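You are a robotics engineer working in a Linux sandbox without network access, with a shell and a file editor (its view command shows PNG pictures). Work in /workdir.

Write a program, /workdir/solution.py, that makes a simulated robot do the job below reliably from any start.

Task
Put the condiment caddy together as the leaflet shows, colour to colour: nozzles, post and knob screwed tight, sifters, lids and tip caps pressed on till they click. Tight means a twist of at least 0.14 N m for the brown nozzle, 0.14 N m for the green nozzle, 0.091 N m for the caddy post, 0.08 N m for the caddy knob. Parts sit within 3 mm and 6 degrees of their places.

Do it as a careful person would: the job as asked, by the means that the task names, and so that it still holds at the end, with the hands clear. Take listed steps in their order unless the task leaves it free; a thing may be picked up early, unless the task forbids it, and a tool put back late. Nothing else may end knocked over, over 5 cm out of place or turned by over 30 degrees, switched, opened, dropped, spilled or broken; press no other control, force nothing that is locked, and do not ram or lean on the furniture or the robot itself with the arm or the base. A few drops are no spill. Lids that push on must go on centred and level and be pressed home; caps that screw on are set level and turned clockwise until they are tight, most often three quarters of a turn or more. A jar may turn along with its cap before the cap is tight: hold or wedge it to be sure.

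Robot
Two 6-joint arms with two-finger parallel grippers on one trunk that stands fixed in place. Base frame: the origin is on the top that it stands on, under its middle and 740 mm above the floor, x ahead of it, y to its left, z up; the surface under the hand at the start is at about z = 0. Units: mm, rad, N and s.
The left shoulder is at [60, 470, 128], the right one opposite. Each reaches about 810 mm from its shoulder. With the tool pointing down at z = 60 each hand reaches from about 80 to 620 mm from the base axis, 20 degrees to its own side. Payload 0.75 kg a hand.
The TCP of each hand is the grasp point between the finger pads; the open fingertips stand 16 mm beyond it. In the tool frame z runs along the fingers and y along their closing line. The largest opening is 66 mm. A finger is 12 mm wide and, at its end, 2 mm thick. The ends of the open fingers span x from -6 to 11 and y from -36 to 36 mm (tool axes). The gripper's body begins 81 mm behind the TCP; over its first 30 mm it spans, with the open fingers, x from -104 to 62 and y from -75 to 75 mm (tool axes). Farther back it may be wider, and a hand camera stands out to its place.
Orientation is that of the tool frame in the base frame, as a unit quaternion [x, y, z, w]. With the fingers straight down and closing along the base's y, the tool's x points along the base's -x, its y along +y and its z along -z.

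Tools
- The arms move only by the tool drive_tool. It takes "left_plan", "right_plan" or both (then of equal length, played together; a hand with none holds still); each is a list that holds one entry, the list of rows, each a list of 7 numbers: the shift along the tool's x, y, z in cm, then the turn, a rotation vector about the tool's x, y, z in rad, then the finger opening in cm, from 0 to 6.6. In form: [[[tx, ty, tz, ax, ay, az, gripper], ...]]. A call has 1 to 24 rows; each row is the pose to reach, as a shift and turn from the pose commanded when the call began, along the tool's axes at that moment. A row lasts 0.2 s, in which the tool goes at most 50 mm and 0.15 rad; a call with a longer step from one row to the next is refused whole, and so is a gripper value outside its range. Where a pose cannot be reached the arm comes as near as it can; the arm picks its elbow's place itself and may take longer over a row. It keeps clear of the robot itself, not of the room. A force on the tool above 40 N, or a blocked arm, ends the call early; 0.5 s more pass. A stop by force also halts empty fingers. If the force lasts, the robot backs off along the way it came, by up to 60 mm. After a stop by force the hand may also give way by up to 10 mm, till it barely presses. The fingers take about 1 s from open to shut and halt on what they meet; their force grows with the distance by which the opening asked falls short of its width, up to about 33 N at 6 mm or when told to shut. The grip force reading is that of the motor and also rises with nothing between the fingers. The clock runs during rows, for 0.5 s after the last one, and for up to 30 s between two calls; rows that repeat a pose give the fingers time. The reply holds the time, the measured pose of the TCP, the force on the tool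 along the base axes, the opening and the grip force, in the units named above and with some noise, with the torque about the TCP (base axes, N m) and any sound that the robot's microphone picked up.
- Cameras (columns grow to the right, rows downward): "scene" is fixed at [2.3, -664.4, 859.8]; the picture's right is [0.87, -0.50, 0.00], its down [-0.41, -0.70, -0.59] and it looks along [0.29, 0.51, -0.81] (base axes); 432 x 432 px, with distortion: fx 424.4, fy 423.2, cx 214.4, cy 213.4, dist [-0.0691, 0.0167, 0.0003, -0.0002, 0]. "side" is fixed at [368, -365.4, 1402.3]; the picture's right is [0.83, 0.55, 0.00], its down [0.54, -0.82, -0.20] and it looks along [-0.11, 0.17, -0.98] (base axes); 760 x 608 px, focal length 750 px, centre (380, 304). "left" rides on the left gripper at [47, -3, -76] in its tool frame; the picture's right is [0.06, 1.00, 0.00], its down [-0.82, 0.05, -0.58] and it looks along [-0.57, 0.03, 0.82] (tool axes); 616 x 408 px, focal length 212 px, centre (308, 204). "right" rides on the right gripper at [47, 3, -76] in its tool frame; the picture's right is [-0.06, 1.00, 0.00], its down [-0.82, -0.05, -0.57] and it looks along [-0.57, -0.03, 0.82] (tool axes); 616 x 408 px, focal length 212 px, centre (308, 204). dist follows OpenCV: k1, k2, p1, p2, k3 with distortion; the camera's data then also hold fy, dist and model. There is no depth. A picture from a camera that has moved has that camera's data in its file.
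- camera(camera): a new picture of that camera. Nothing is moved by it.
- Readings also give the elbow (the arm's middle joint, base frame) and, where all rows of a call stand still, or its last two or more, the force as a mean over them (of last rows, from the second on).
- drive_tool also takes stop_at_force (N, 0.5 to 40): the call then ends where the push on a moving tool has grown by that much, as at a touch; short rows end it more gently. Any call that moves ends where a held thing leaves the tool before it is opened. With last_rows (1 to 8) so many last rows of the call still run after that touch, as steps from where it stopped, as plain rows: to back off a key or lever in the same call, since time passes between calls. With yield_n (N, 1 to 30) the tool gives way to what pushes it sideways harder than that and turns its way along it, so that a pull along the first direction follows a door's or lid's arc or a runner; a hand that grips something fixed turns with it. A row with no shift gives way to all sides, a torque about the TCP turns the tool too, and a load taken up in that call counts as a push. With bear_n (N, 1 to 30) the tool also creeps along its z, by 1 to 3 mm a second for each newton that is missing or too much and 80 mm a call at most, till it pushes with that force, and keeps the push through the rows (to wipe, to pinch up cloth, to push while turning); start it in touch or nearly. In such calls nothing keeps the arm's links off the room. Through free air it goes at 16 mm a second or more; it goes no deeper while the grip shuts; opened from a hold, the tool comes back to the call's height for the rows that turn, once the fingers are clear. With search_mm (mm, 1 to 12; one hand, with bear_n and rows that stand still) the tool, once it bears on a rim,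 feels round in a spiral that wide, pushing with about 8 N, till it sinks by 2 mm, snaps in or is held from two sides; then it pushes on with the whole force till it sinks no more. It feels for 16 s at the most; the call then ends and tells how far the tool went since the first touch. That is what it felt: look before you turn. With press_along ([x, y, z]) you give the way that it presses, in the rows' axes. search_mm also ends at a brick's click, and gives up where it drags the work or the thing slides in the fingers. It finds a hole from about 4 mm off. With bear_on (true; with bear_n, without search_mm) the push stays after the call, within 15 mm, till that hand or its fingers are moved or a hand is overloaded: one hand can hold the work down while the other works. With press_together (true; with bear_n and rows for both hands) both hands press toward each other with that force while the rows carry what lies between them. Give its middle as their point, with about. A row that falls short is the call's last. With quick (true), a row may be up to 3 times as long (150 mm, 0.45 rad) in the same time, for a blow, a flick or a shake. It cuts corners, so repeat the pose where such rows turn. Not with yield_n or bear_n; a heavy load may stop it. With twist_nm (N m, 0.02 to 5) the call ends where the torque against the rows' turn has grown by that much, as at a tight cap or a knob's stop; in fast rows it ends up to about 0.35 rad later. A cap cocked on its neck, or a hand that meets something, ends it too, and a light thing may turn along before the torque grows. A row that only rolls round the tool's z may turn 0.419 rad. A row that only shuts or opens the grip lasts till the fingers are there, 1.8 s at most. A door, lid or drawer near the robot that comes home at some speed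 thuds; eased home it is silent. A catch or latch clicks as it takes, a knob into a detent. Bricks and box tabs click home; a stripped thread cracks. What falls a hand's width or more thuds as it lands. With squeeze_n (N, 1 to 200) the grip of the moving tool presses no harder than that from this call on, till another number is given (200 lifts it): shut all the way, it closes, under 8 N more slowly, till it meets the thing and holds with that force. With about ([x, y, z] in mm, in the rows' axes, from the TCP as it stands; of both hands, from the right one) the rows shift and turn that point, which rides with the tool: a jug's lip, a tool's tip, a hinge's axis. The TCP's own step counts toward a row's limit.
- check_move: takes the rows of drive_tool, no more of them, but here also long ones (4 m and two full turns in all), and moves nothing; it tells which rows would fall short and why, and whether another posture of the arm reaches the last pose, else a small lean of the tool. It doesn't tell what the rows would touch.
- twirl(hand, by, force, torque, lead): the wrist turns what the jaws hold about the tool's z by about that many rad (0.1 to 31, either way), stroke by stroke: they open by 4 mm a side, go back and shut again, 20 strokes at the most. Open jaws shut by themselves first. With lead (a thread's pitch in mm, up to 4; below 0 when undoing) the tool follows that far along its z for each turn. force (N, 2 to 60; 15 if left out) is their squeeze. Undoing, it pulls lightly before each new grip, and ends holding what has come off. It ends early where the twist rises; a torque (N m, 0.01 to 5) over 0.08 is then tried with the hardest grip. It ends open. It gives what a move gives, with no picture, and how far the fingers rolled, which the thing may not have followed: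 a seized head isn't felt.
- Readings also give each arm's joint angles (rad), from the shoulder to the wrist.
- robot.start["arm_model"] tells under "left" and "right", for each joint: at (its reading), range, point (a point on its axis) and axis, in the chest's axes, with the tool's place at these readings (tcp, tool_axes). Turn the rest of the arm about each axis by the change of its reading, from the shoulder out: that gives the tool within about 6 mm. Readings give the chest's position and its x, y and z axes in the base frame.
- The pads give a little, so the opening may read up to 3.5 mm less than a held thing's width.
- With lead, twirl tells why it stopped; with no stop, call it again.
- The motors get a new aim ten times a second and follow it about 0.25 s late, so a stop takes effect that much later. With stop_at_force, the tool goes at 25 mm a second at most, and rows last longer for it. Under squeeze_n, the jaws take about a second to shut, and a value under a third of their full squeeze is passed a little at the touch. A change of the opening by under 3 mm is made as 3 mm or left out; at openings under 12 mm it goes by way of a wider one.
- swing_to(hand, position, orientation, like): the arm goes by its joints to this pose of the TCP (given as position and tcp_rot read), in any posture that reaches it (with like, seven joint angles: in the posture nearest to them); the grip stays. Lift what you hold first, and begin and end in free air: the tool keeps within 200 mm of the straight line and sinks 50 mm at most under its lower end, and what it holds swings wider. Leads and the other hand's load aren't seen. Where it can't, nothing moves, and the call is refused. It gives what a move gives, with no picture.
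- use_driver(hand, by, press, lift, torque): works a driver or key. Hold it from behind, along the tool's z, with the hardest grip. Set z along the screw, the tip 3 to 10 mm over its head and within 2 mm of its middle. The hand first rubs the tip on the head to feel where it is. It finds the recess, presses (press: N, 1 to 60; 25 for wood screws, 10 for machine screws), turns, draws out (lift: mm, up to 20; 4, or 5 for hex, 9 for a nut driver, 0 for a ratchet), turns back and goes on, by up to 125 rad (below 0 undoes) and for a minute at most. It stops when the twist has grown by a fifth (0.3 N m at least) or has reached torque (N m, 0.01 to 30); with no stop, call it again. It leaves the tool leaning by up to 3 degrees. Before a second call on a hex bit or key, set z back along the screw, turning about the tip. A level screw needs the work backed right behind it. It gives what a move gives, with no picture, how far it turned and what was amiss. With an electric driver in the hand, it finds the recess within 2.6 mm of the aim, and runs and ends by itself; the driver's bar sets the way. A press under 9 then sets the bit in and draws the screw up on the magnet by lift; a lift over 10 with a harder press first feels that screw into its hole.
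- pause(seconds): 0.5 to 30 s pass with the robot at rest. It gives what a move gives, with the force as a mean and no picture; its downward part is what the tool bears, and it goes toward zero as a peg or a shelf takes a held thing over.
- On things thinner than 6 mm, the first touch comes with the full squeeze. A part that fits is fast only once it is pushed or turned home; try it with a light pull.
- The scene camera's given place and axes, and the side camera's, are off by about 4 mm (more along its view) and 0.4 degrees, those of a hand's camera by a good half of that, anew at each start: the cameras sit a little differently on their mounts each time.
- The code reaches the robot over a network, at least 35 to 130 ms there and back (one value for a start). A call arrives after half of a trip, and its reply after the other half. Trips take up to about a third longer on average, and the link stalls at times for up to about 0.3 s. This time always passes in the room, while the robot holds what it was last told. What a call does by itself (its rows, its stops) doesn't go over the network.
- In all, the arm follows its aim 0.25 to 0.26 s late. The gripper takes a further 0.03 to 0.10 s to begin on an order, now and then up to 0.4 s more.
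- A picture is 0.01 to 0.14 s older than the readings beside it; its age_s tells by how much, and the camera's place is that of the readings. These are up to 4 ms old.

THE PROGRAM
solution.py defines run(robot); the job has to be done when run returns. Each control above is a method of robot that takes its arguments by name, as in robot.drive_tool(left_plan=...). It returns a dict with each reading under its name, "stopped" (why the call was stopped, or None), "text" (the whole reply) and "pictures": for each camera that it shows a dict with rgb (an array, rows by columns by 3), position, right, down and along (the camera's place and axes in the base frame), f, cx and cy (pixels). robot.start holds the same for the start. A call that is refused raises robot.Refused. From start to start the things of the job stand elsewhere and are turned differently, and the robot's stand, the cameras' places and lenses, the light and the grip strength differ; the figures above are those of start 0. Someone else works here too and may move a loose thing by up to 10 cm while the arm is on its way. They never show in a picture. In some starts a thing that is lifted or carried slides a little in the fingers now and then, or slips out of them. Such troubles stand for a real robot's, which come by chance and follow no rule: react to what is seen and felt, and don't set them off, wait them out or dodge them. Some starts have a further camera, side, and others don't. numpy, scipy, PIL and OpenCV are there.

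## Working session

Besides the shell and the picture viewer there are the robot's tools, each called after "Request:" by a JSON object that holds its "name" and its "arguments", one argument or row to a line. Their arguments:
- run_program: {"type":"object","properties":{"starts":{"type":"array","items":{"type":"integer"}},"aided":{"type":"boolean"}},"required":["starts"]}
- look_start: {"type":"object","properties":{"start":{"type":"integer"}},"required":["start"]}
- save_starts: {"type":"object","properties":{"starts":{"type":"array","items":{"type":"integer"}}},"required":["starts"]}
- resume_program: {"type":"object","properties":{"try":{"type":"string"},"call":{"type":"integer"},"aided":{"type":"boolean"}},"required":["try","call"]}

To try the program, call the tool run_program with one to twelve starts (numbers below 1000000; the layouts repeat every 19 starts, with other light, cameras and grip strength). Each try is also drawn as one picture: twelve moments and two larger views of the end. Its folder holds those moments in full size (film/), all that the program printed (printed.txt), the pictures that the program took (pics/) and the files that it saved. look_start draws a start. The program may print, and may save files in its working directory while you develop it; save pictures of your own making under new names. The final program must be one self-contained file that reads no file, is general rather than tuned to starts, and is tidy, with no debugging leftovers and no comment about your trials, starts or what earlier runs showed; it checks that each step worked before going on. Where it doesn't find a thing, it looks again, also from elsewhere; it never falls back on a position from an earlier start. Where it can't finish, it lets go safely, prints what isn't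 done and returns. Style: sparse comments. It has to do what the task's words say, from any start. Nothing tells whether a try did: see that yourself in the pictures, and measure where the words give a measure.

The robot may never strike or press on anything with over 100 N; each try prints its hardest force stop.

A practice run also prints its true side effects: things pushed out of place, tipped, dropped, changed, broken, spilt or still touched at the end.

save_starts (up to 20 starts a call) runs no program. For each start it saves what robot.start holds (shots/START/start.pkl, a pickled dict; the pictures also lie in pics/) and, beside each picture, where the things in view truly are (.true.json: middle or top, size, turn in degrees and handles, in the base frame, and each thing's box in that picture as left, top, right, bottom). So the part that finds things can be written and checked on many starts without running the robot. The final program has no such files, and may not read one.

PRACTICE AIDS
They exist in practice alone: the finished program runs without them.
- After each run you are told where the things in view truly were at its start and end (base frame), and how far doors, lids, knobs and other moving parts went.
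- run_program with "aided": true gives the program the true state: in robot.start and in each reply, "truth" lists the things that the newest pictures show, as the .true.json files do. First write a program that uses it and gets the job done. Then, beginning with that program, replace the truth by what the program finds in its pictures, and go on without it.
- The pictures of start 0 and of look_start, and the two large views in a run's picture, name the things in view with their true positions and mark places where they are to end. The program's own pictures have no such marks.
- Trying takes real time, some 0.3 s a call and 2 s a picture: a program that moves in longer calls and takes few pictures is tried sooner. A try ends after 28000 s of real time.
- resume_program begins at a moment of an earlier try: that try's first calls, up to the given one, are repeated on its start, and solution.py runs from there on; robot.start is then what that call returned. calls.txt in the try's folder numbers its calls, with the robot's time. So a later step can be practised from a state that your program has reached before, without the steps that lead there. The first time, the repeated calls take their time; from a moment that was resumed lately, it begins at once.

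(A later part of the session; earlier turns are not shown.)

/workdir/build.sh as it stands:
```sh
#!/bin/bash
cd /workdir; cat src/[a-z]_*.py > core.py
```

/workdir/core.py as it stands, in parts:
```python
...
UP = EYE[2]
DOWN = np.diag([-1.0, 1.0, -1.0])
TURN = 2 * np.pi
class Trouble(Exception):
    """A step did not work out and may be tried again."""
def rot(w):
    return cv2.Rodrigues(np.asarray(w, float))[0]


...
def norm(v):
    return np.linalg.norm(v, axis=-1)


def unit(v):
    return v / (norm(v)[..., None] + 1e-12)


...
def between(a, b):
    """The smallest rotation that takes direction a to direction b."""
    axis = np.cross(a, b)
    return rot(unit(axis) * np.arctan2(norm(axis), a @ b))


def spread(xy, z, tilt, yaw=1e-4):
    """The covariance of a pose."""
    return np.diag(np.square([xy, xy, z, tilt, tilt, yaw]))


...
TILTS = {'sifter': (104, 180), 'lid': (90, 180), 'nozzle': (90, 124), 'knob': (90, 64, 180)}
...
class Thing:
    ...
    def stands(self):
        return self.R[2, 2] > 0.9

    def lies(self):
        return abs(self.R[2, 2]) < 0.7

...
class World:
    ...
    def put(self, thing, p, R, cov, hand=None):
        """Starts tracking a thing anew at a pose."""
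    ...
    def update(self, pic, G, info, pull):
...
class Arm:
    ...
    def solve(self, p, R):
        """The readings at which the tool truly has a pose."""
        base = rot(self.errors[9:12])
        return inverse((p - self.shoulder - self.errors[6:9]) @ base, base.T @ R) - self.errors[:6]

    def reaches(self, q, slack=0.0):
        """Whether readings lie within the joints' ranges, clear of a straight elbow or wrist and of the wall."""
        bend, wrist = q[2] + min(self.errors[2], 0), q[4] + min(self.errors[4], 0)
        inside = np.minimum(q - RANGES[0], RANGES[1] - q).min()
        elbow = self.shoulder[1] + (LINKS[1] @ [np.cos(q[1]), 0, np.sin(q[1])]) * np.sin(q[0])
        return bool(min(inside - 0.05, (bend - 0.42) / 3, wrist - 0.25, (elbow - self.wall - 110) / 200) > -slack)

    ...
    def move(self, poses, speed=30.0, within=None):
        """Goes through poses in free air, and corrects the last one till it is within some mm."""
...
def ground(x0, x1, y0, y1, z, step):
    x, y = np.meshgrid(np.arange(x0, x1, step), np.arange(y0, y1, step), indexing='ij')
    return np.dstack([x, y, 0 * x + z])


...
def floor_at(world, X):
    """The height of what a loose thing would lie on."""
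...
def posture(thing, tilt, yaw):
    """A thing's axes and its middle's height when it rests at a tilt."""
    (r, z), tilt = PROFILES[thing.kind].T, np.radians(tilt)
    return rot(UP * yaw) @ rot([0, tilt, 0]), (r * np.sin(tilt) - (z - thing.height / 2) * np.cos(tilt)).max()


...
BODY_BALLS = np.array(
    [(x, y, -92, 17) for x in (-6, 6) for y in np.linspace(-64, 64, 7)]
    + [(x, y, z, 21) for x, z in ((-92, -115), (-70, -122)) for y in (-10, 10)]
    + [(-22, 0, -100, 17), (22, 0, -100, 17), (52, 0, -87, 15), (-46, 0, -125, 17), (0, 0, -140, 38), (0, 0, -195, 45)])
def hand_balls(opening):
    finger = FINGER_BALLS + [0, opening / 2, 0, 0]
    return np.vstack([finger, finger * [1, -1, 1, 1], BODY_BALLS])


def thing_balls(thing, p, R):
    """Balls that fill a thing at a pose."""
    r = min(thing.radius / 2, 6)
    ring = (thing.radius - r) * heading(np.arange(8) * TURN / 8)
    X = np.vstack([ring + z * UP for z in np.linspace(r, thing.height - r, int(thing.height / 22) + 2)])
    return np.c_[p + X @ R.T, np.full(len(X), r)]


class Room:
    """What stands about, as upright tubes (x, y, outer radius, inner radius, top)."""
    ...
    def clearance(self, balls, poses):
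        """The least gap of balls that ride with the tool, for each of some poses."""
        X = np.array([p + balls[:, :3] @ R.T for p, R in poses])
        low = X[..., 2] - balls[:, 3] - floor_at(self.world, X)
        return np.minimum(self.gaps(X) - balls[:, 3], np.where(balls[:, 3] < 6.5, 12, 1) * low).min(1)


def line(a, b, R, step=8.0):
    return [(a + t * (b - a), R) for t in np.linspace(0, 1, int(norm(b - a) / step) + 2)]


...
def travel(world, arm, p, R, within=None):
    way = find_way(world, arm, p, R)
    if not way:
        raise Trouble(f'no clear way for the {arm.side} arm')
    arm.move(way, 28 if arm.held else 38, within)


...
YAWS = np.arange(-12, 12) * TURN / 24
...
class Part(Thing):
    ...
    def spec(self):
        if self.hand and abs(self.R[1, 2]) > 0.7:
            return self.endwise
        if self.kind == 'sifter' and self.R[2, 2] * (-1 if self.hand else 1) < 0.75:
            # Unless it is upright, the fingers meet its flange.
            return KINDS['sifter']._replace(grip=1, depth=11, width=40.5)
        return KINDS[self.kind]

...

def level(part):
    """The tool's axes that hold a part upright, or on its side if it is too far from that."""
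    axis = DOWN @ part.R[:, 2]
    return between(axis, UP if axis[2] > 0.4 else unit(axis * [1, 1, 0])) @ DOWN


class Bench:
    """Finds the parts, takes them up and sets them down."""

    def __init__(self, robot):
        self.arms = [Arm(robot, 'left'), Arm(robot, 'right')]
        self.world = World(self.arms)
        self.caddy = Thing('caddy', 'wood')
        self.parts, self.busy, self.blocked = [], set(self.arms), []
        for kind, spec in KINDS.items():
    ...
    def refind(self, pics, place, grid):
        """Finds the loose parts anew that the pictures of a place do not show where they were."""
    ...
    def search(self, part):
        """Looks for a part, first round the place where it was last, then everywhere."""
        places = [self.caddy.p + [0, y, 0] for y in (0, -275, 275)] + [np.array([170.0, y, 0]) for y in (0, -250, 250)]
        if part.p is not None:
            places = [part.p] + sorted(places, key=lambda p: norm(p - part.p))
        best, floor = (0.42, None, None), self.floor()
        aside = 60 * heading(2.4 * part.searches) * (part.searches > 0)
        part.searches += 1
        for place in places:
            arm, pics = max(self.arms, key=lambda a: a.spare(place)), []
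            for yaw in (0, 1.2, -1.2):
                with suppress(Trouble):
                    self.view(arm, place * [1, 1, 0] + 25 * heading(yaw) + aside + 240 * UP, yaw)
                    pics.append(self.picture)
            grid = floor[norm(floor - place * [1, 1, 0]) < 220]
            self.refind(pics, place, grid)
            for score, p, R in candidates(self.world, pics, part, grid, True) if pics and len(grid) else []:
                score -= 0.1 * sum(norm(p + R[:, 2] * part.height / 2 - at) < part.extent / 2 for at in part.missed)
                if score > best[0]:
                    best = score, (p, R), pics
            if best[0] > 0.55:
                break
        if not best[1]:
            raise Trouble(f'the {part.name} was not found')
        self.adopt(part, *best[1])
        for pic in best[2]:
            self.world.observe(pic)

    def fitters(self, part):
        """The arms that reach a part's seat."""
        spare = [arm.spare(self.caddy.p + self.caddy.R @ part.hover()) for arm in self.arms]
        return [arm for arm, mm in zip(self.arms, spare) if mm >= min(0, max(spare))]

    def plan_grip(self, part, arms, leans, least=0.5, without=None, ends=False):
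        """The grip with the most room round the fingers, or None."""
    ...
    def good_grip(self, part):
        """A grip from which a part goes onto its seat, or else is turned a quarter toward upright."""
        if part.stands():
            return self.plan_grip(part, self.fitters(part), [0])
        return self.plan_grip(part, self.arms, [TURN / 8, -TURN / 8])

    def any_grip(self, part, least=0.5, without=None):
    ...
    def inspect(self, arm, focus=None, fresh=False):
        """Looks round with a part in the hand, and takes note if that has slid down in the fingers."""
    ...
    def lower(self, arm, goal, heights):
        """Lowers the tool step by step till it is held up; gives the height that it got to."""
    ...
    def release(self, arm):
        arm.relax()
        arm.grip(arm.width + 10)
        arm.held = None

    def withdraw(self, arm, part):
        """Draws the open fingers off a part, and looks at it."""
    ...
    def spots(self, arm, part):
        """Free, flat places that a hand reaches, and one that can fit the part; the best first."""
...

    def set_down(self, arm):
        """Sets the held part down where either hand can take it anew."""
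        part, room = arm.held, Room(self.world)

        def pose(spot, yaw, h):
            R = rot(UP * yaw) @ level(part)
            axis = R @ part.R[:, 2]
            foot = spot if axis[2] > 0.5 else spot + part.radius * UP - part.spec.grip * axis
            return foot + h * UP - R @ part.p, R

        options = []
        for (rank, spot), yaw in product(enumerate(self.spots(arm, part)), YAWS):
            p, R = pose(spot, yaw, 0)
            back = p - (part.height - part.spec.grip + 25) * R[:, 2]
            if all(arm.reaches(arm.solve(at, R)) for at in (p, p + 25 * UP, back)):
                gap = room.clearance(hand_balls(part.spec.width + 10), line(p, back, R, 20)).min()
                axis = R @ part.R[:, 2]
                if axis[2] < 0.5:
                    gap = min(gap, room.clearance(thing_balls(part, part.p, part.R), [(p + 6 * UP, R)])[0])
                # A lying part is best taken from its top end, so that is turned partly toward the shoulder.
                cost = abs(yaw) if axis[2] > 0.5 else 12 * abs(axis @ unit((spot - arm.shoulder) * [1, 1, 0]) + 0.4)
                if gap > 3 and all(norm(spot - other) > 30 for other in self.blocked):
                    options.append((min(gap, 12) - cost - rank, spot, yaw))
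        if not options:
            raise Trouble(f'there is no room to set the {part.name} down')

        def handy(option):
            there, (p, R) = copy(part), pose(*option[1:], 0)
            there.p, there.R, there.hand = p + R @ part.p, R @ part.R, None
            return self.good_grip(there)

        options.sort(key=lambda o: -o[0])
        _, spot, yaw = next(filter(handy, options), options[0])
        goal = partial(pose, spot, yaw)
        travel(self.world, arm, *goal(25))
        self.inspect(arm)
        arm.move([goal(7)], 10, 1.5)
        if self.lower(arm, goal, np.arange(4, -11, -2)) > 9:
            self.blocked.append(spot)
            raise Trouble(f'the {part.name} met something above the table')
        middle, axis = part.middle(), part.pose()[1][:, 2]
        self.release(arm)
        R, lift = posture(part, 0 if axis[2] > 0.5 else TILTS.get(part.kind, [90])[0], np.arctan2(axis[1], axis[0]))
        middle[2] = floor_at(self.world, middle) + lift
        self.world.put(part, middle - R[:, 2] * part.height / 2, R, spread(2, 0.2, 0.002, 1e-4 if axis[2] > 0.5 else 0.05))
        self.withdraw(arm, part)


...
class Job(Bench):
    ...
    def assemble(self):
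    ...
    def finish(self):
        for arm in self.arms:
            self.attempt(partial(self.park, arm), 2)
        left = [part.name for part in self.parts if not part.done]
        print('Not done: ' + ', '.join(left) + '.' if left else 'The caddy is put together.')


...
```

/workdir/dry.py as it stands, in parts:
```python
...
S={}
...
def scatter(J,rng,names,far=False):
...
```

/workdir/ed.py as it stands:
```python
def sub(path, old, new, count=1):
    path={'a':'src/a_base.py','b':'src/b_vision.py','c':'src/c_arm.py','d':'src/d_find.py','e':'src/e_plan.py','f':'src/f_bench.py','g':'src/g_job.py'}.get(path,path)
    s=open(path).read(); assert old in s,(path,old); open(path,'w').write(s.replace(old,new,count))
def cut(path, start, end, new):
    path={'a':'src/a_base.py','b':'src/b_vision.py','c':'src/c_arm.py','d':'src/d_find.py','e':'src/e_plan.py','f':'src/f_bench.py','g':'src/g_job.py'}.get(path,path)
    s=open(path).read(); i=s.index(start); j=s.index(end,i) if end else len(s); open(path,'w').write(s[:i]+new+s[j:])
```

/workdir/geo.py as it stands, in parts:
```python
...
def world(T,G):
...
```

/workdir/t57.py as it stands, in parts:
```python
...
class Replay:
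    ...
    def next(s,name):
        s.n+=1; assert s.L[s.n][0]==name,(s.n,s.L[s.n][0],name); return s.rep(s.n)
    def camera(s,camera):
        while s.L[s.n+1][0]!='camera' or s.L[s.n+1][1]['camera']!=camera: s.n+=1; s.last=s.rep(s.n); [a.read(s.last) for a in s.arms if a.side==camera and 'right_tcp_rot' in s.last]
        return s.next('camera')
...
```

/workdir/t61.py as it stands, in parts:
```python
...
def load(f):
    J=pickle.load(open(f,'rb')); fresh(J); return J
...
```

```bash
cd /workdir && cat src/c_arm.py && cat ed.py && cat slip.py && cat drop.py
```

```text
# ---------------------------------------------------------------- moving

STIFFNESS = np.array([50, 260, 180, 40, 80, 8]) * 1000.0
REACH = 597.0


class Arm:
    """One arm, moved by true poses; it makes up for the errors of its readings and for friction."""

    def __init__(self, robot, side):
        self.robot, self.side = robot, side
        self.sign = 1 if side == 'left' else -1
        self.shoulder = np.array([60.0, 470 * self.sign, 128])
        self.slot = slice(0, 18) if side == 'left' else slice(18, 36)
        self.errors = np.zeros(18)
        self.casts = []
        self.held = None
        self.wall = -600.0
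        self.sounds, self.drags = [], [0.05]
        self.opening = 66.0
        self.read(robot.start)
        p, R = forward(self.q)[:2]
        place, axes = camera_pose(robot.start['pictures'][side])
        self.mount = (place - self.shoulder - p) @ R, R.T @ axes
        # For each joint: what its aim's lead lacks, and a factor on its friction.
        self.play = np.c_[np.zeros(6), np.ones(6)]
        self.doubt = np.array([np.diag([0.003 ** 2, 0.2 ** 2])] * 6)
        self.rebase()

    def read(self, reply):
        self.reply = reply
        R = Rotation.from_quat(reply[self.side + '_tcp_rot']).as_matrix()
        angles = np.delete(reply[self.side + '_joint angles'], 2) * [-self.sign, 1, 1, -self.sign, 1, -self.sign]
        self.q = refine(angles, np.array(reply[self.side + '_position']) - self.shoulder, R)
        self.width = reply[self.side + '_gripper_width']
        self.force = np.array(reply.get(self.side + '_mean force', reply[self.side + '_force']))
        self.twist = reply[self.side + '_wrist_torque'][2]
        self.sounds += [text for text in reply['text'].splitlines() if text.startswith('heard')]

    def pose(self, q=None):
        p, R = forward((self.q if q is None else q) + self.errors[:6])[:2]
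        base = rot(self.errors[9:12])
        return self.shoulder + self.errors[6:9] + base @ p, base @ R

    def joints(self, q):
        axes, places = forward(q + self.errors[:6])[2:]
        base = rot(self.errors[9:12])
        return axes @ base.T, self.shoulder + self.errors[6:9] + places @ base.T

    def camera_in_tool(self):
        return self.mount[0] + self.errors[12:15], rot(self.errors[15:]) @ self.mount[1]

    def finger_outlines(self):
        return [(FINGER + [0, self.width / 2, 0]) * [1, sign, 1] for sign in (-1, 1)]

    def solve(self, p, R):
        """The readings at which the tool truly has a pose."""
        base = rot(self.errors[9:12])
        return inverse((p - self.shoulder - self.errors[6:9]) @ base, base.T @ R) - self.errors[:6]

    def reaches(self, q, slack=0.0):
        """Whether readings lie within the joints' ranges, clear of a straight elbow or wrist and of the wall."""
        bend, wrist = q[2] + min(self.errors[2], 0), q[4] + min(self.errors[4], 0)
        inside = np.minimum(q - RANGES[0], RANGES[1] - q).min()
        elbow = self.shoulder[1] + (LINKS[1] @ [np.cos(q[1]), 0, np.sin(q[1])]) * np.sin(q[0])
        return bool(min(inside - 0.05, (bend - 0.42) / 3, wrist - 0.25, (elbow - self.wall - 110) / 200) > -slack)

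    def spare(self, p):
        """How much farther than some places the arm reaches with its fingers down."""
        return REACH - norm(p + LINKS[5, 0] * UP - self.shoulder - self.errors[6:9])

    def nearest(self, p, R):
        """A pose's place, drawn toward the shoulder or away from it till the arm reaches it."""
        out = (p - self.shoulder) * [1, 1, 0]
        for shift in np.arange(0, 200, 4.0) * np.sign(300 - norm(out)):
            if self.reaches(self.solve(p + shift * unit(out), R)):
                return p + shift * unit(out)
        return None

    def route(self, poses, speed=30.0, start=None):
        """Readings along straight lines through poses, a row apart."""
        p0, R0 = start or self.pose()
        q0 = self.solve(p0, R0)
        out = []
        for p, R in poses:
            q = self.solve(p, R)
            # The roll is split off so that the wrist goes the way that its range allows.
            roll = q[5] - q0[5] - (q[0] - q0[0])
            rest = rotvec(R @ (R0 @ rot(UP * roll)).T)
            count = int(max(norm(p - p0) / speed, (abs(roll) + norm(rest)) / 0.125, abs(q - q0)[:3].max() / 0.15)) + 1
            for t in np.arange(1, count + 1) / count:
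                out.append(self.solve(p0 + t * (p - p0), rot(t * rest) @ R0 @ rot(UP * t * roll)))
            p0, R0, q0 = p, R, q
        return np.array(out)

    def send(self, aims, **options):
        """Commands a list of joint aims, in as few calls as the rows' limits allow."""
        poses = [forward(self.aim)[:2]]
        steps = []
        for last, aim in zip([self.aim] + list(aims), aims):
            p, R = forward(aim)[:2]
            turn = max(norm(rotvec(R.T @ poses[-1][1])), abs(aim - last)[5] - abs(aim - last)[0])
            count = int(max(norm(p - poses[-1][0]) / 47, turn / (0.143 if (aim - last)[:5].any() else 0.41))) + 1
            steps += [last + (aim - last) * (k + 1) / count for k in range(count)]
            poses += [forward(q)[:2] for q in steps[-count:]]
        for first in range(0, len(steps), 24):
            p0, R0 = poses[first]
            rows = [[*((p - p0) @ R0 / 10).tolist(), *rotvec(R0.T @ R).tolist(), self.opening / 10]
                    for p, R in poses[first + 1:first + 25]]
            try:
                self.read(self.robot.drive_tool(**{self.side + '_plan': [rows]}, **options))
            except self.robot.Refused as refusal:
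                raise Trouble(f'a move was refused: {refusal}') from refusal
            self.aim = steps[first + len(rows) - 1]
            if self.reply['stopped']:
                self.rebase()
                return False
        return True

    def lead(self, q, ways=0):
        """The aim with which the arm comes to rest at q, its joints coming from these ways."""
        sag, friction = lags(q)
        return q + sag + self.play[:, 0] + ways * friction * self.play[:, 1]

    def rebase(self):
        """The commanded pose is not known exactly at the start and after a stop."""
        self.aim = self.lead(self.q)
        self.doubt[:, 0, 0] += 0.005 ** 2

    def leads(self, route):
        """Aims for a route, each joint led through its play; and the way that each joint went last."""
        aim, last, ways, aims = self.aim, self.q, np.zeros(6), []
        for q in route:
            moving = abs(q - last) > [0.0008, 0.0008, 0.001, 0.0015, 0.0015, 0.004]
            ways = np.where(moving, np.sign(q - last), ways)
            aim = np.where(moving, self.lead(q, ways), aim)
            last = np.where(moving, q, last)
            aims.append(aim)
        return aims, ways

    def learn(self, before, ways):
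        """Learns each joint's play from where it came to rest in free air."""
        miss = np.clip(self.aim - self.lead(self.q, ways), -0.012, 0.012)
        for i in np.flatnonzero(ways):
            self.doubt[i] += np.diag([(0.003 * abs(self.q - before).max()) ** 2 + 0.0006 ** 2, 0.01 ** 2])
            h = np.array([1, ways[i] * lags(self.q)[1, i]])
            k = self.doubt[i] @ h / (h @ self.doubt[i] @ h + 0.003 ** 2)
            self.play[i] += k * miss[i]
            self.doubt[i] -= np.outer(k, h @ self.doubt[i])
        self.play[:, 1] = np.clip(self.play[:, 1], 0.5, 2)

    def move(self, poses, speed=30.0, within=None):
        """Goes through poses in free air, and corrects the last one till it is within some mm."""
        p, R = poses[-1]
        for _ in range(4):
            route = self.route(poses, speed)
            if len(route) > 1 and abs(route[-1] - route[-2]).max() > 0.02:
                route = np.insert(route, -1, 0.8 * route[-1] + 0.2 * route[-2], 0)
            before = self.q
            aims, ways = self.leads(route)
            if not self.send(aims):
                raise Trouble(f'the {self.side} arm was stopped: {self.reply["stopped"]}')
            at, turned = self.pose()
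            if self.force[2] > 10 and at[2] > p[2]:
                return
            self.learn(before, ways)
            if within is None or (norm((at - p) * [1, 1, 0.5]) < within and norm(rotvec(turned.T @ R)) < 0.012 * within):
                return
            poses = [(p, R)]

    def springs(self, force):
        """The lead of the joints' aims with which the tool pushes with a force."""
        axes, places = self.joints(self.q)
        return np.cross(axes, self.pose()[0] - places) @ force / STIFFNESS

    def relax(self):
        self.send([self.lead(self.q)] * 2)

    def push(self, force):
        """Bears down with a force on what the tool has met."""
        rest, lead = np.r_[self.lead(self.q)[:5], self.aim[5]], 0.9 * force
        for _ in range(4):
            if abs(self.force[2] - force) < 1.5 + force / 40:
                break
            if not self.send([rest + self.springs(-lead * UP)] * 3):
                break
            lead = np.clip(lead + 0.9 * (force - self.force[2]), 0, force + 10)

    def roll(self, angle, pace=0.4, **options):
        """Turns the last joint alone, clockwise from above; tells whether it went all the way."""
        count = int(abs(angle) / pace - 1e-6) + 1
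        return self.send(self.aim + np.outer(np.arange(1, count + 1) * angle / count, np.eye(6)[5]), **options)

    def clicked(self):
        return any(word in sound for sound in self.sounds for word in ('snap', 'click'))

    def grip(self, opening):
        self.opening = float(np.clip(opening, 0, 66))
        self.send([self.aim] * 2)

    def snap(self):
        pic = Picture(self, self.robot.camera(camera=self.side)['pictures'][self.side])
        self.q = pic.q
        return pic
def sub(path, old, new, count=1):
    path={'a':'src/a_base.py','b':'src/b_vision.py','c':'src/c_arm.py','d':'src/d_find.py','e':'src/e_plan.py','f':'src/f_bench.py','g':'src/g_job.py'}.get(path,path)
    s=open(path).read(); assert old in s,(path,old); open(path,'w').write(s.replace(old,new,count))
def cut(path, start, end, new):
    path={'a':'src/a_base.py','b':'src/b_vision.py','c':'src/c_arm.py','d':'src/d_find.py','e':'src/e_plan.py','f':'src/f_bench.py','g':'src/g_job.py'}.get(path,path)
    s=open(path).read(); i=s.index(start); j=s.index(end,i) if end else len(s); open(path,'w').write(s[:i]+new+s[j:])
# practice harness: lets parts fall early in a carry, to test the recovery
import sys,os; sys.path.insert(0,'/workdir')
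import dev, core, numpy as np
from core import *
def go(robot,names,cap=1700,skip=()):
    start=int(os.getcwd().split('start')[-1]); rng=np.random.default_rng(start); todo=list(names[start]); dev.G['cap']=cap
    travel=core.travel
    def travel2(world,arm,p,R,within=None):
        part=arm.held
        if part is None or part.name not in todo: return travel(world,arm,p,R,within)
        todo.remove(part.name)
        way=find_way(world,arm,p,R); aims=arm.leads(arm.route(way,28))[0]; k=min(int(rng.integers(3,7)),len(aims)-1)
        arm.send(aims[:k]); arm.opening=min(arm.width+12,66); arm.send(aims[k:k+1]+aims[k:k+1]*2); arm.grip(0)
        s=f'DROP {part.name} call {dev.G["robot"].n} from {part.pose()[0].round()}'; dev.log(s); print(s)
        raise Trouble('test')
    core.travel=travel2
    adopt=Bench.adopt
    def adopt2(J,part,p,R):
        adopt(J,part,p,R)
        if dev.G['robot'].n>30:
            t=dev.G['robot'].truth.get(part.name,{}); print('  found',part.name,part.middle().round(),round(np.degrees(np.arccos(np.clip(R[2,2],-1,1)))),'truth',t.get('centre'),t.get('tilt'))
    Bench.adopt=adopt2
    def exp(J):
        for part in J.parts:
            if part.name in skip or part.kind in skip: continue
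            if part.kind=='post': J.attempt(J.review,2)
            if part.base is J.caddy or part.base.done:
                J.attempt(partial(J.install,part),4,lambda:part.done)
                if not part.done: print('FAILED',part.name)
        J.finish()
    # screwing is not under test
    Job.screw=lambda J,arm,part:(arm.push(6),arm.roll(min(ROLL_ENDS[1]-arm.q[5],5),.35))
    dev.go(robot,only=exp)
import sys,os; sys.path.insert(0,'/workdir')
import dev, numpy as np
from core import *
def show(name): print('   truth',name,[{k:v for k,v in t.items() if k in('centre','tilt','yaw','axis')} for k,t in dev.G['robot'].truth.items() if k==name])
def drop(J,part,lean,h=6,pre=0,spot=None,k=0):
    J.bring_near()
    for _ in range(3):
        if part not in J.world.things: J.search(part)
        g=J.plan_grip(part,J.arms,[pre,-pre]) or J.plan_grip(part,J.arms,[pre,-pre],-3)
        if not g: raise Trouble('no grip for the test')
        if J.grasp(g): break
    arm=g.arm; J.lift(g); room=Room(J.world); opts=[]
    spots=[spot] if spot is not None else [np.array([x,y*arm.sign,0.]) for x in (150,200,250,300,350) for y in (0,60,120,200,280)]
    for s in spots:
        s=s.copy(); s[2]=floor_at(J.world,s)
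        for yaw in YAWS[::2]:
            for l in ({lean,-lean}):
                R=tool(yaw,l); b=thing_balls(part,R@part.p,R@part.R); mid=R@(part.p+part.R[:,2]*part.height/2)
                p=s-mid*[1,1,0]+(h-(b[:,2]-b[:,3]).min())*UP
                if pre and (R@part.R)[2,2]>-.2: continue
                if all(arm.reaches(arm.solve(at,R),-.03) for at in (p,p+60*UP)):
                    gap=min(room.clearance(hand_balls(60),[(p,R)])[0]*3,room.gaps(s+5*UP)-part.height/2)
                    opts.append((gap,p,R))
    opts.sort(key=lambda o:-o[0])
    for gap,p,R in opts[k:k+8]:
        try: travel(J.world,arm,p,R); break
        except Trouble as e: print('   ',e)
    arm.grip(60); arm.send([arm.aim]*8); print('dropped',part.name,round(gap),arm.sounds[-1:]); J.look(arm); show(part.name)
    raise Trouble('dropped')
class Enough(Exception): pass
def go(robot,PLAN,cap=330):
    look=Bench.look
    def look2(J,*a):
        if dev.G['robot'].n>cap: raise Enough
        return look(J,*a)
    Bench.look=look2
    def exp(J):
        for name,*how in PLAN[os.getcwd().split('start')[-1]]:
            part=[t for t in J.parts if t.name==name][0]
            if how: J.attempt(partial(drop,J,part,*how),1)
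            if not(part.base is J.caddy or part.base.done):
                with suppress(Trouble):
                    J.search(part); arm=max(J.arms,key=lambda a:a.spare(part.p)); arm.opening=55
                    for z,yaw in ((90,0),(50,0),(50,1)): J.view(arm,part.p+z*UP,yaw,part)
                continue
            J.attempt(partial(J.install,part),2,lambda:part.done)
            if not part.done: print('FAILED',name)
            show(name)
        J.attempt(J.review,1)
    dev.go(robot,only=exp)
```

```bash
cd /workdir && cat t64.py t61.py dryall.sh devsol.py
```

```text
from dry import *
import traceback
k=int(sys.argv[2]); 
def tr(cls,n):
    f=getattr(cls,n)
    def g(J,*a,**kw):
        try: r=f(J,*a,**kw)
        except Trouble as e:
            if n in('grasp','set_down','insert'):
                print('  TROUBLE',n,e,[f'{x.name}:{x.lineno}' for x in traceback.extract_tb(e.__traceback__) if 'core' in x.filename],[(a.pose()[0].round(),a.q.round(2)) for a in J.busy])
            raise
        finally:
            if n=='grasp' and sys.argv[3] in a[0].part.name: G=a[0]; print(G.arm.side,G.part.name,G.part.middle().round(),G.part.R[:,2].round(2),'yaw',round(G.yaw,2),'lean',round(G.lean,2),G.opening,'q',G.arm.solve(*G.pose()).round(2))
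        return r
    setattr(cls,n,g)
for c,n in((Bench,'grasp'),(Bench,'set_down'),(Job,'insert')): tr(c,n)
J,out=dry(k%19,k if k>18 else None,sys.argv[1]); print(out,S['hits'][:5],'caddy',J.caddy.p.round())
from dv import *
def load(f):
    J=pickle.load(open(f,'rb')); fresh(J); return J
def upto(J,name):
    for p in J.parts:
        if p.name==name: return p
        J.world.mount(p,p.base,p.offset,spread(.2,.4,.003)); p.done=True
if __name__=='__main__':
  for late,nopost in((0,0),(1,0),(1,1)):
    J=load('sv_12.ck'); part=[t for t in J.parts if t.name=='brown tip cap'][0]
    if late: upto(J,part.name)
    post=J.parts[-2]
    room=Room(J.world,[part]+[post]*nopost); ax=part.R[:,2]; h=np.arctan2(ax[1],ax[0]); arm=J.arms[1]
    if not late: print(part.middle(),ax,post.p,[(t.p,t.R[:2,0]) for t in room.trays],room.back)
    out=[]
    for yaw,lean,side,sp in product(np.arange(4)*TURN/4,np.arange(-4,5)*.2,(0,),(8,14)):
        R=tool(h+yaw,lean)@rot([side,0,0]); end=abs(np.sin(yaw))>.5
        p=part.middle()-R@np.array([3.7,0,11.8]); op=(25 if end else 17.5)+sp
        top=p-35*R[:,2]
        if all(arm.reaches(arm.solve(at,R)) for at in(p,top,p+20*UP)):
            B=hand_balls(op); g=room.clearance(B,line(p,top,R)).min()
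            k=np.argmin([room.clearance(B[i:i+1],line(p,top,R)).min() for i in range(len(B))])
            out.append((round(g,1),round(yaw,2),round(lean,1),side,sp,B[k].tolist()))
    print(late,nopost); [print('  ',o) for o in sorted(out,reverse=True)[:6]]
#!/bin/bash
# dryall.sh mode from to
export OMP_NUM_THREADS=1
python3 dry.py $1 $(seq $2 2 $3) > v/d1.txt 2>&1 & python3 dry.py $1 $(seq $(($2+1)) 2 $3) > v/d2.txt 2>&1; wait
cat v/d1.txt v/d2.txt | sort -n > v/d.txt
awk '{n++; g+=$3} END{print n" layouts, mean grasps",g/n}' v/d.txt; grep -c "Not done" v/d.txt; grep -E '[{[]|Error' v/d.txt | sed -E "s/\(-[0-9.]+, None[^)]*\)(, )?//g; s/\[\]//; s/Setback: //g; s/ tip cap/ cap/g" | grep -E '[{[]|Error' | cut -c1-${4:-330}
import sys; sys.path.insert(0,'/workdir')
import dev
def run(robot): dev.go(robot)
```

```bash
cd /workdir && cp -r src src_v6 && cp core.py clean_v2.py && cat dry.py && python3 - <<'EOF'
from ed import *
cut('f','def level(part):','class Bench:','''def level(part):
    """The tool's axes that hold a part upright, or else as near to that as it can be set down."""
    axis = DOWN @ part.R[:, 2]
    tilt, halfway, most = np.arccos(np.clip(axis[2], -1, 1)), TURN / 4, 0.9
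    if part.kind == 'sifter':
        # It does not stay on its edge, but tips upright from a slant. The hand leans farthest toward its camera.
        halfway, most = 0.96, 1.45 if part.R[0, 2] < 0 else 0.9
    goal = 0 if tilt < 0.95 else halfway if tilt - halfway < most else np.pi
    return between(axis, np.cos(goal) * UP + np.sin(goal) * unit(axis * [1, 1, 0])) @ DOWN


''')
sub('f','''        """A grip from which a part goes onto its seat, or else is turned a quarter toward upright."""
        if part.stands():
            return self.plan_grip(part, self.fitters(part), [0])
        return self.plan_grip(part, self.arms, [TURN / 8, -TURN / 8])
''','''        """A grip from which a part goes onto its seat, or else is turned toward upright."""
        if part.stands():
            return self.plan_grip(part, self.fitters(part), [0])
        overturned = part.kind == 'sifter' and not part.lies()
        return self.plan_grip(part, self.arms, [-TURN / 8] if overturned else [TURN / 8, -TURN / 8])
''')
cut('f','    def set_down(self, arm):',None,'''    def set_down(self, arm):
        """Sets the held part down where either hand can take it anew."""
        part, room, axes = arm.held, Room(self.world), level(arm.held)
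        axis = axes @ part.R[:, 2]
        lift = posture(part, np.degrees(np.arccos(np.clip(axis[2], -1, 1))), 0)[1]
        offset = (lift - axis[2] * part.height / 2) * UP - part.spec.grip * axis * [1, 1, 0] - axes @ part.p
        # A hand that leans far cannot take the part all the way down.
        short = max(0, 5 - offset[2] - (BODY_BALLS[:, :3] @ axes[2] - BODY_BALLS[:, 3]).min())
        tilt = 0 if axis[2] > 0.5 else 180 if axis[2] < -0.7 else TILTS.get(part.kind, [90])[0]

        def pose(spot, yaw, h):
            return spot + rot(UP * yaw) @ offset + (short + h) * UP, rot(UP * yaw) @ axes

        def at_rest(p, R):
            along = R @ part.R[:, 2]
            middle = (p + R @ part.p + along * part.height / 2) * [1, 1, 0]
            R, lift = posture(part, tilt, np.arctan2(along[1], along[0]))
            return middle + (floor_at(self.world, middle) + lift) * UP - R[:, 2] * part.height / 2, R

        options = []
        for (rank, spot), yaw in product(enumerate(self.spots(arm, part)), YAWS):
            p, R = pose(spot, yaw, 2)
            back = p - (part.height - part.spec.grip + 25) * R[:, 2]
            if all(arm.reaches(arm.solve(at, R)) for at in (pose(spot, yaw, 0)[0], p + 23 * UP, back)):
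                gap = room.clearance(hand_balls(part.spec.width + 10), line(p, back, R, 20)).min()
                cost = abs(yaw)
                if tilt % 180:
                    gap = min(gap, room.clearance(thing_balls(part, part.p, part.R), [(p + 4 * UP, R)])[0])
                    # A lying part is best taken from its top end, so that is turned partly toward the shoulder.
                    cost = 12 * abs(R @ part.R[:, 2] @ unit((spot - arm.shoulder) * [1, 1, 0]) + 0.4)
                if gap > 3 and all(norm(spot - other) > 30 for other in self.blocked):
                    options.append((min(gap, 12) - cost - rank, spot, yaw))
        if not options:
            raise Trouble(f'there is no room to set the {part.name} down')

        def handy(option):
            there = copy(part)
            there.hand, (there.p, there.R) = None, at_rest(*pose(*option[1:], 0))
            return self.good_grip(there)

        options.sort(key=lambda o: -o[0])
        _, spot, yaw = next(filter(handy, options), options[0])
        goal = partial(pose, spot, yaw)
        travel(self.world, arm, *goal(25))
        self.inspect(arm)
        arm.move([goal(7)], 10, 1.5)
        if short > 8:
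            arm.move([goal(1)], 10)
        elif self.lower(arm, goal, np.arange(4, -11, -2)) > 9:
            self.blocked.append(spot)
            raise Trouble(f'the {part.name} met something above the table')
        rest = at_rest(*arm.pose())
        self.release(arm)
        self.world.put(part, *rest, spread(2 + short / 5, 0.2, 0.002, 0.05 if tilt % 180 else 1e-4))
        self.withdraw(arm, part, short <= 8)
''')
EOF
```

```text
# dry run of the planner with a perfect arm and perfect sight
import sys,os; from t61 import *
from core import *
import core,traceback
S={}
def lead(a,q,ways=0): return np.array(q,float)
def send(a,aims,**kw):
    aims=np.array(aims); S['calls']+=1; W=S['J'].world
    if len(aims)>1 or abs(aims[0]-a.q).max()>.01:
        P=[a.pose(q) for q in aims]; f=S.get('focus'); room=Room(W,W.borne(f.root())+[f.base] if f else [])
        B=hand_balls(a.opening or a.width)
        if a.held and a.held.hand: 
            L=thing_balls(a.held,a.held.p,a.held.R); hi=[x for x in P if (x[0]+x[1]@a.held.p)[2]>45 and norm((x[0]+x[1]@a.held.p-a.held.seat())[:2])>10 and norm((x[0]-P[0][0])[:2])>10]
            if hi: 
                g=room.clearance(L,hi).min()
                if g<-1: S['hits'].append((round(g,1),'load',a.held.name))
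        g=room.clearance(B,P).min()
        if g<-1:
            i=room.clearance(B,P).argmin(); k=np.argmin([room.clearance(B[j:j+1],P[i:i+1])[0] for j in range(len(B))]); X=P[i][0]+P[i][1]@B[k,:3]
            what='floor' if room.gaps(X)-B[k,3]>g+.01 else 'rim' if X[2]-B[k,3]<12 and min(abs(tray_distance((X-t.p)@t.R)+2.5) for t in room.trays)<B[k,3]+3 else 'leaflet' if (room.back+.5*X[2]-X[0])*.89-B[k,3]<g+.01 else 'mast' if norm(X[:2])-60-B[k,3]<g+.01 else min((t for t in W.things if t.pieces and t is not f),key=lambda t:norm((t.p-X)[:2])-t.radius*(t.kind!='caddy')).name
            fr=[x.name for x in traceback.extract_stack() if 'core' in x.filename][-3:]
            S['hits'].append((round(g,1),f and f.name,'>'.join(fr),what,f'ball{k}',f'{i}/{len(P)}'))
        bad=[q for q in aims if not a.reaches(q,.06)]
        if bad: S['hits'].append(('reach',a.side,f and f.name,S['step']))
    a.width=a.opening or a.width; a.q=a.aim=aims[-1]; return not kw.get('twist_nm',0)==.08
def grip(a,o):
    a.opening=float(np.clip(o,0,66)); a.width=a.opening
    if o==0:
        f=S['focus']; a.width=5 if f is None else f.height-.5 if abs(f.pose()[1][:,2]@a.pose()[1][:,1])>.7 else f.spec.width
Arm.lead=lead; Arm.send=send; Arm.grip=grip; Arm.learn=lambda *a:None; Arm.push=lambda *a:None; Arm.clicked=lambda a:True
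def look(J,arm,focus=None): J.picture=None; return {t:1. for t in J.world.things}
Bench.look=look; Bench.inspect=lambda J,arm,focus=None,fresh=False:look(J,arm)
core.turned_round=lambda *a:False
def lower(J,arm,goal,heights):
    h=-3 if len(heights)==1 else arm.held.spec.rest if arm.held and S['step']=='insert' else 0
    if len(heights)>1: arm.move([goal(h)],4)
    return h
Bench.lower=lower; Job.tighten=lambda *a:True
def search(J,part): J.world.put(part,part.p,part.R,spread(1,1,.01))
Bench.search=search
def wrap(cls,n,foc):
    f=getattr(cls,n)
    def g(J,*a,**k):
        old=S.get('step'); S['step']=n
        if foc: S['focus']=foc(*a)
        if n=='grasp': S['ev'].append(f'{a[0].part.name}'+('/end' if abs(a[0].part.R[:,2]@a[0].pose()[1][:,1])>.7 else '')+(f'/{a[0].lean:.1f}' if a[0].lean else '')); q=a[0].arm.solve(*a[0].pose()); S['q5']+=[round(float(q[4]),2)]*bool(q[4]<.5)
        try: return f(J,*a,**k)
        finally: S['step']=old
    setattr(cls,n,g)
wrap(Bench,'grasp',lambda g:g.part); wrap(Bench,'set_down',None); wrap(Job,'insert',None); wrap(Bench,'withdraw',None); wrap(Job,'bring_near',None)
def scatter(J,rng,names,far=False):
    W=J.world; tr=[t for t in W.things if t.kind=='tray']
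    for t in J.parts:
        if t.name not in names: continue
        home=t.p if t.p is not None else tr[0].p; r=min(tr,key=lambda r:norm(r.p-home))
        if t in W.things: W.things.remove(t)
        for _ in range(3000):
            R,lift=posture(t,90 if t.kind=='tip cap' and not(far and t.stands()) else 0,rng.uniform(0,TURN))
            m=home*[1,1,0]+rng.uniform(30,100)*heading(np.array(rng.uniform(0,TURN))) if far else r.p+rng.uniform(-1,1,3)*[*TRAY_HALF,0]
            if not far and (-tray_distance((m-r.p)@r.R)<t.radius+4 or abs(m[1]-J.caddy.p[1])>330): continue
            room=Room(W); m[2]=floor_at(W,m); ends=m+np.outer([-.5,0,.5],R[:,2]*[1,1,0])*(t.height-t.radius)
            if m[2]>TRAY_FLOOR+.5 or room.gaps(ends+5*UP).min()<t.radius-1 or max(a.spare(m+30*UP) for a in J.arms)<10: continue
            room.trays=[]
            if room.gaps(m+5*UP)<t.radius+12: continue
            break
        m[2]+=lift; W.put(t,m-R[:,2]*t.height/2,R,spread(1,1,.01))
def dry(k,seed=None,mode='s'):
    J=load(f'sv_{k}.ck'); S.update(q5=[],J=J,calls=0,hits=[],ev=[],step=None,focus=None); rng=np.random.default_rng(seed or 0)
    for a in J.arms: a.aim=a.q; a.force=np.zeros(3); a.twist=0
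    scatter(J,rng,[t.name for t in J.parts if t not in J.world.things])
    if seed and mode=='s': scatter(J,rng,[t.name for t in J.parts if t.kind=='tip cap' or t.kind!='post' and rng.random()<.4])
    J.survey=lambda:None; out=[]; core.print=lambda s:out.append(s)
    if seed and mode=='m':
        inst=J.install; moved=set()
        def install(part):
            if part not in moved and part.kind!='post' and rng.random()<.5: scatter(J,rng,[part.name],True)
            moved.add(part); return inst(part)
        J.install=install
    J.assemble(); J.finish()
    return J,out
if __name__=='__main__':
    from collections import Counter
    for a in sys.argv[2:]:
        k,seed=(int(a)%19,int(a) if int(a)>18 else None); t0=time.time()
        J,out=dry(k,seed,sys.argv[1]); C=Counter(e.split('/')[0] for e in S['ev'])
        odd=[e for e in S['ev'] if '/end' in e or C[e.split('/')[0]]>(3 if 'cap' in e else 2)]
        H={}
        for h in S['hits']: H[h[1:]]=h[0] if h[0]=='reach' or H.get(h[1:])=='reach' else min(h[0],H.get(h[1:],0))
        print(a,'grasps',len(S['ev']),dict(Counter(o for o in out if 'put together' not in o)) or '',odd or '',S['q5'] or '',[(v if v=='reach' else float(v),*k) for k,v in H.items()] or '',f'{time.time()-t0:.0f}s',flush=True)
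```

```bash
cd /workdir && python3 - <<'EOF'
from ed import *
sub('f','self.withdraw(arm, part, short <= 8)','self.withdraw(arm, part)')
sub('f','short = max(0, 5 - offset[2]','short = max(0, 8 - offset[2]')
sub('f','''        best, floor = (0.42, None, None), self.floor()
''','''        best, floor = (0.42, None, None), self.floor()
        # It may have landed on a flat part.
        flat = [t for t in self.parts if t.kind in ('sifter', 'lid') and t.p is not None and not t.support and t is not part]
        floor = np.vstack([floor] + [ground(-12, 13, -12, 13, t.height, 3.0).reshape(-1, 3) + t.p for t in flat if t.stands()])
''')
EOF
./build.sh; cat > t70.py <<'EOF'
# dry: fallen parts in all postures
from dry import *
import dry as D
from collections import Counter
def one(k,seed):
    rng=np.random.default_rng(seed)
    J=load(f'sv_{k}.ck'); S.update(q5=[],J=J,calls=0,hits=[],ev=[],step=None,focus=None)
    for a in J.arms: a.aim=a.q; a.force=np.zeros(3); a.twist=0
    scatter(J,rng,[t.name for t in J.parts if t not in J.world.things])
    J.survey=lambda:None; out=[]; core.print=lambda s:out.append(s)
    inst=J.install; moved={}; W=J.world
    def install(part):
        if part not in moved and part.kind in sys.argv[1].split(','):
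            scatter(J,rng,[part.name],True)
            tilt=rng.choice(TILTS.get(part.kind,[90])); R,lift=posture(part,tilt,rng.uniform(0,TURN)); m=part.middle(); m[2]=floor_at(W,m)+lift
            W.put(part,m-R[:,2]*part.height/2,R,spread(1,1,.01)); moved[part]=int(tilt)
        return inst(part)
    J.install=install
    J.assemble(); J.finish()
    C=Counter(e.split('/')[0] for e in S['ev'])
    H={}
    for h in S['hits']: H[h[1:]]=h[0] if h[0]=='reach' or H.get(h[1:])=='reach' else min(h[0],H.get(h[1:],0))
    print(k,[(t.name,v,C[t.name]) for t,v in moved.items()],dict(Counter(o for o in out if 'put together' not in o)) or '',[(v if v=='reach' else float(v),*k) for k,v in H.items() if k[0] in [t.name for t in moved]] or '',flush=True)
for k in sys.argv[2:]: one(int(k)%19,int(k))
EOF
export OMP_NUM_THREADS=1; (python3 t70.py sifter 0 2 4 6 8 10 12 14 > v/e1.txt 2>&1 & python3 t70.py sifter 1 3 5 7 9 11 13 15 > v/e2.txt 2>&1; wait); cat v/e1.txt v/e2.txt | sed 's/ sifter//g' | cut -c1-400
```

```text
0 [('yellow', 104, 2), ('red', 104, 2), ('grey', 104, 2), ('blue', 104, 2)]  
2 [('yellow', 180, 2), ('red', 104, 2), ('grey', 180, 2), ('blue', 180, 2)]  
4 [('yellow', 180, 2), ('red', 104, 2), ('grey', 104, 2), ('blue', 104, 2)]  
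6 [('yellow', 180, 2), ('red', 104, 2), ('grey', 180, 2), ('blue', 180, 2)]  
8 [('yellow', 180, 2), ('red', 104, 2), ('grey', 104, 2), ('blue', 180, 2)]  
10 [('yellow', 180, 2), ('red', 104, 2), ('grey', 104, 2), ('blue', 180, 2)]  
12 [('yellow', 104, 2), ('red', 104, 2), ('grey', 180, 2), ('blue', 104, 2)]  
14 [('yellow', 104, 2), ('red', 180, 2), ('grey', 104, 2), ('blue', 180, 2)]  
1 [('yellow', 104, 2), ('red', 104, 2), ('grey', 104, 2), ('blue', 180, 2)]  
3 [('yellow', 180, 2), ('red', 104, 2), ('grey', 180, 2), ('blue', 104, 2)]  
5 [('yellow', 104, 2), ('red', 104, 2), ('grey', 180, 2), ('blue', 104, 2)]  
7 [('yellow', 180, 2), ('red', 104, 2), ('grey', 104, 2), ('blue', 104, 2)]  
9 [('yellow', 104, 2), ('red', 180, 2), ('grey', 104, 2), ('blue', 104, 2)]  
11 [('yellow', 180, 2), ('red', 104, 2), ('grey', 104, 2), ('blue', 104, 2)]  
13 [('yellow', 180, 2), ('red', 104, 2), ('grey', 104, 2), ('blue', 180, 2)]  
15 [('yellow', 104, 2), ('red', 180, 2), ('grey', 104, 2), ('blue', 104, 2)]  
```

```bash
cd /workdir && python3 - <<'EOF'
from ed import *
sub('f','''        best, floor = (0.42, None, None), self.floor()
        # It may have landed on a flat part.
        flat = [t for t in self.parts if t.kind in ('sifter', 'lid') and t.p is not None and not t.support and t is not part]
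        floor = np.vstack([floor] + [ground(-12, 13, -12, 13, t.height, 3.0).reshape(-1, 3) + t.p for t in flat if t.stands()])
''','''        # It may also have landed on a flat part.
        flat = [t for t in self.parts if t.kind in ('sifter', 'lid') and t is not part and t.p is not None and not t.support]
        tops = [t.p + ground(-12, 13, -12, 13, t.height, 3.0).reshape(-1, 3) for t in flat if t.stands()]
        best, floors = (0.42, None, None), (self.floor(), np.vstack([self.floor(), *tops]))
''')
sub('f','''            grid = floor[norm(floor - place * [1, 1, 0]) < 220]
            self.refind(pics, place, grid)
''','''            bare, grid = (floor[norm(floor - place * [1, 1, 0]) < 220] for floor in floors)
            self.refind(pics, place, bare)
''')
EOF
./build.sh; export OMP_NUM_THREADS=1; (python3 t70.py lid,nozzle,knob 0 2 4 6 8 10 12 14 16 > v/e1.txt 2>&1 & python3 t70.py lid,nozzle,knob 1 3 5 7 9 11 13 15 17 > v/e2.txt 2>&1; wait); cat v/e1.txt v/e2.txt | sed -E "s/(yellow|red|grey|blue|green|brown) //g; s/'//g" | cut -c1-400; ./dryall.sh s 0 18
```

```text
0 [(lid, 90, 2), (lid, 90, 3), (lid, 180, 3), (lid, 90, 2), (nozzle, 124, 3), (nozzle, 124, 3), (knob, 90, 2)]  
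2 [(lid, 90, 2), (lid, 90, 3), (lid, 90, 2), (lid, 90, 3), (nozzle, 124, 3), (nozzle, 124, 3), (knob, 90, 2)]  
4 [(lid, 180, 3), (lid, 90, 2), (lid, 90, 2), (lid, 180, 3), (nozzle, 90, 2), (nozzle, 90, 3), (knob, 90, 3)]  
6 [(lid, 90, 2), (lid, 180, 3), (lid, 180, 3), (lid, 180, 3), (nozzle, 124, 3), (nozzle, 124, 3), (knob, 180, 3)]  
8 [(lid, 180, 3), (lid, 180, 3), (lid, 180, 3), (lid, 180, 3), (nozzle, 90, 2), (nozzle, 90, 2), (knob, 180, 3)]  
10 [(lid, 180, 3), (lid, 90, 2), (lid, 90, 3), (lid, 90, 3), (nozzle, 90, 3), (nozzle, 90, 2), (knob, 180, 3)]  
12 [(lid, 90, 2), (lid, 90, 3), (lid, 180, 3), (lid, 90, 3), (nozzle, 124, 3), (nozzle, 124, 3), (knob, 180, 3)]  
14 [(lid, 90, 2), (lid, 180, 7), (lid, 90, 2), (lid, 180, 3), (nozzle, 124, 3), (nozzle, 124, 3), (knob, 90, 2)] {Setback: the right hand cannot look from there.: 5, Not done: lid.: 1} 
16 [(lid, 90, 3), (lid, 180, 7), (lid, 180, 3), (lid, 90, 3), (nozzle, 124, 3), (nozzle, 124, 3), (knob, 90, 2)] {Setback: the right hand cannot look from there.: 5, Not done: lid.: 1} 
1 [(lid, 180, 3), (lid, 180, 6), (lid, 180, 4), (lid, 90, 3), (nozzle, 124, 3), (nozzle, 124, 3), (knob, 64, 2)] {Setback: no clear way for the right arm.: 5, Not done: lid.: 1} 
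3 [(lid, 180, 3), (lid, 180, 3), (lid, 180, 3), (lid, 180, 3), (nozzle, 90, 3), (nozzle, 124, 3), (knob, 64, 2)]  
5 [(lid, 90, 2), (lid, 180, 3), (lid, 90, 3), (lid, 180, 3), (nozzle, 90, 2), (nozzle, 124, 3), (knob, 90, 2)]  
7 [(lid, 180, 3), (lid, 90, 2), (lid, 180, 6), (lid, 180, 3), (nozzle, 124, 3), (nozzle, 124, 3), (knob, 180, 3)] {Setback: no clear way for the right arm.: 3} 
9 [(lid, 180, 3), (lid, 180, 3), (lid, 90, 3), (lid, 180, 3), (nozzle, 124, 3), (nozzle, 124, 3), (knob, 90, 2)]  
11 [(lid, 180, 3), (lid, 90, 3), (lid, 180, 3), (lid, 180, 3), (nozzle, 124, 3), (nozzle, 124, 3), (knob, 180, 3)]  
13 [(lid, 180, 3), (lid, 90, 2), (lid, 90, 3), (lid, 180, 3), (nozzle, 124, 3), (nozzle, 90, 2), (knob, 90, 2)]  
15 [(lid, 90, 2), (lid, 90, 2), (lid, 180, 3), (lid, 90, 2), (nozzle, 90, 2), (nozzle, 124, 3), (knob, 90, 3)]  
17 [(lid, 90, 2), (lid, 90, 2), (lid, 180, 3), (lid, 90, 2), (nozzle, 124, 3), (nozzle, 90, 3), (knob, 90, 2)]  
19 layouts, mean grasps 28.7895
0
3 grasps 30  ['green cap/end']   14s
4 grasps 29   [0.31]  12s
12 grasps 32  ['green cap/end', 'brown cap/end']   13s
13 grasps 31  ['brown cap/end']   13s
```

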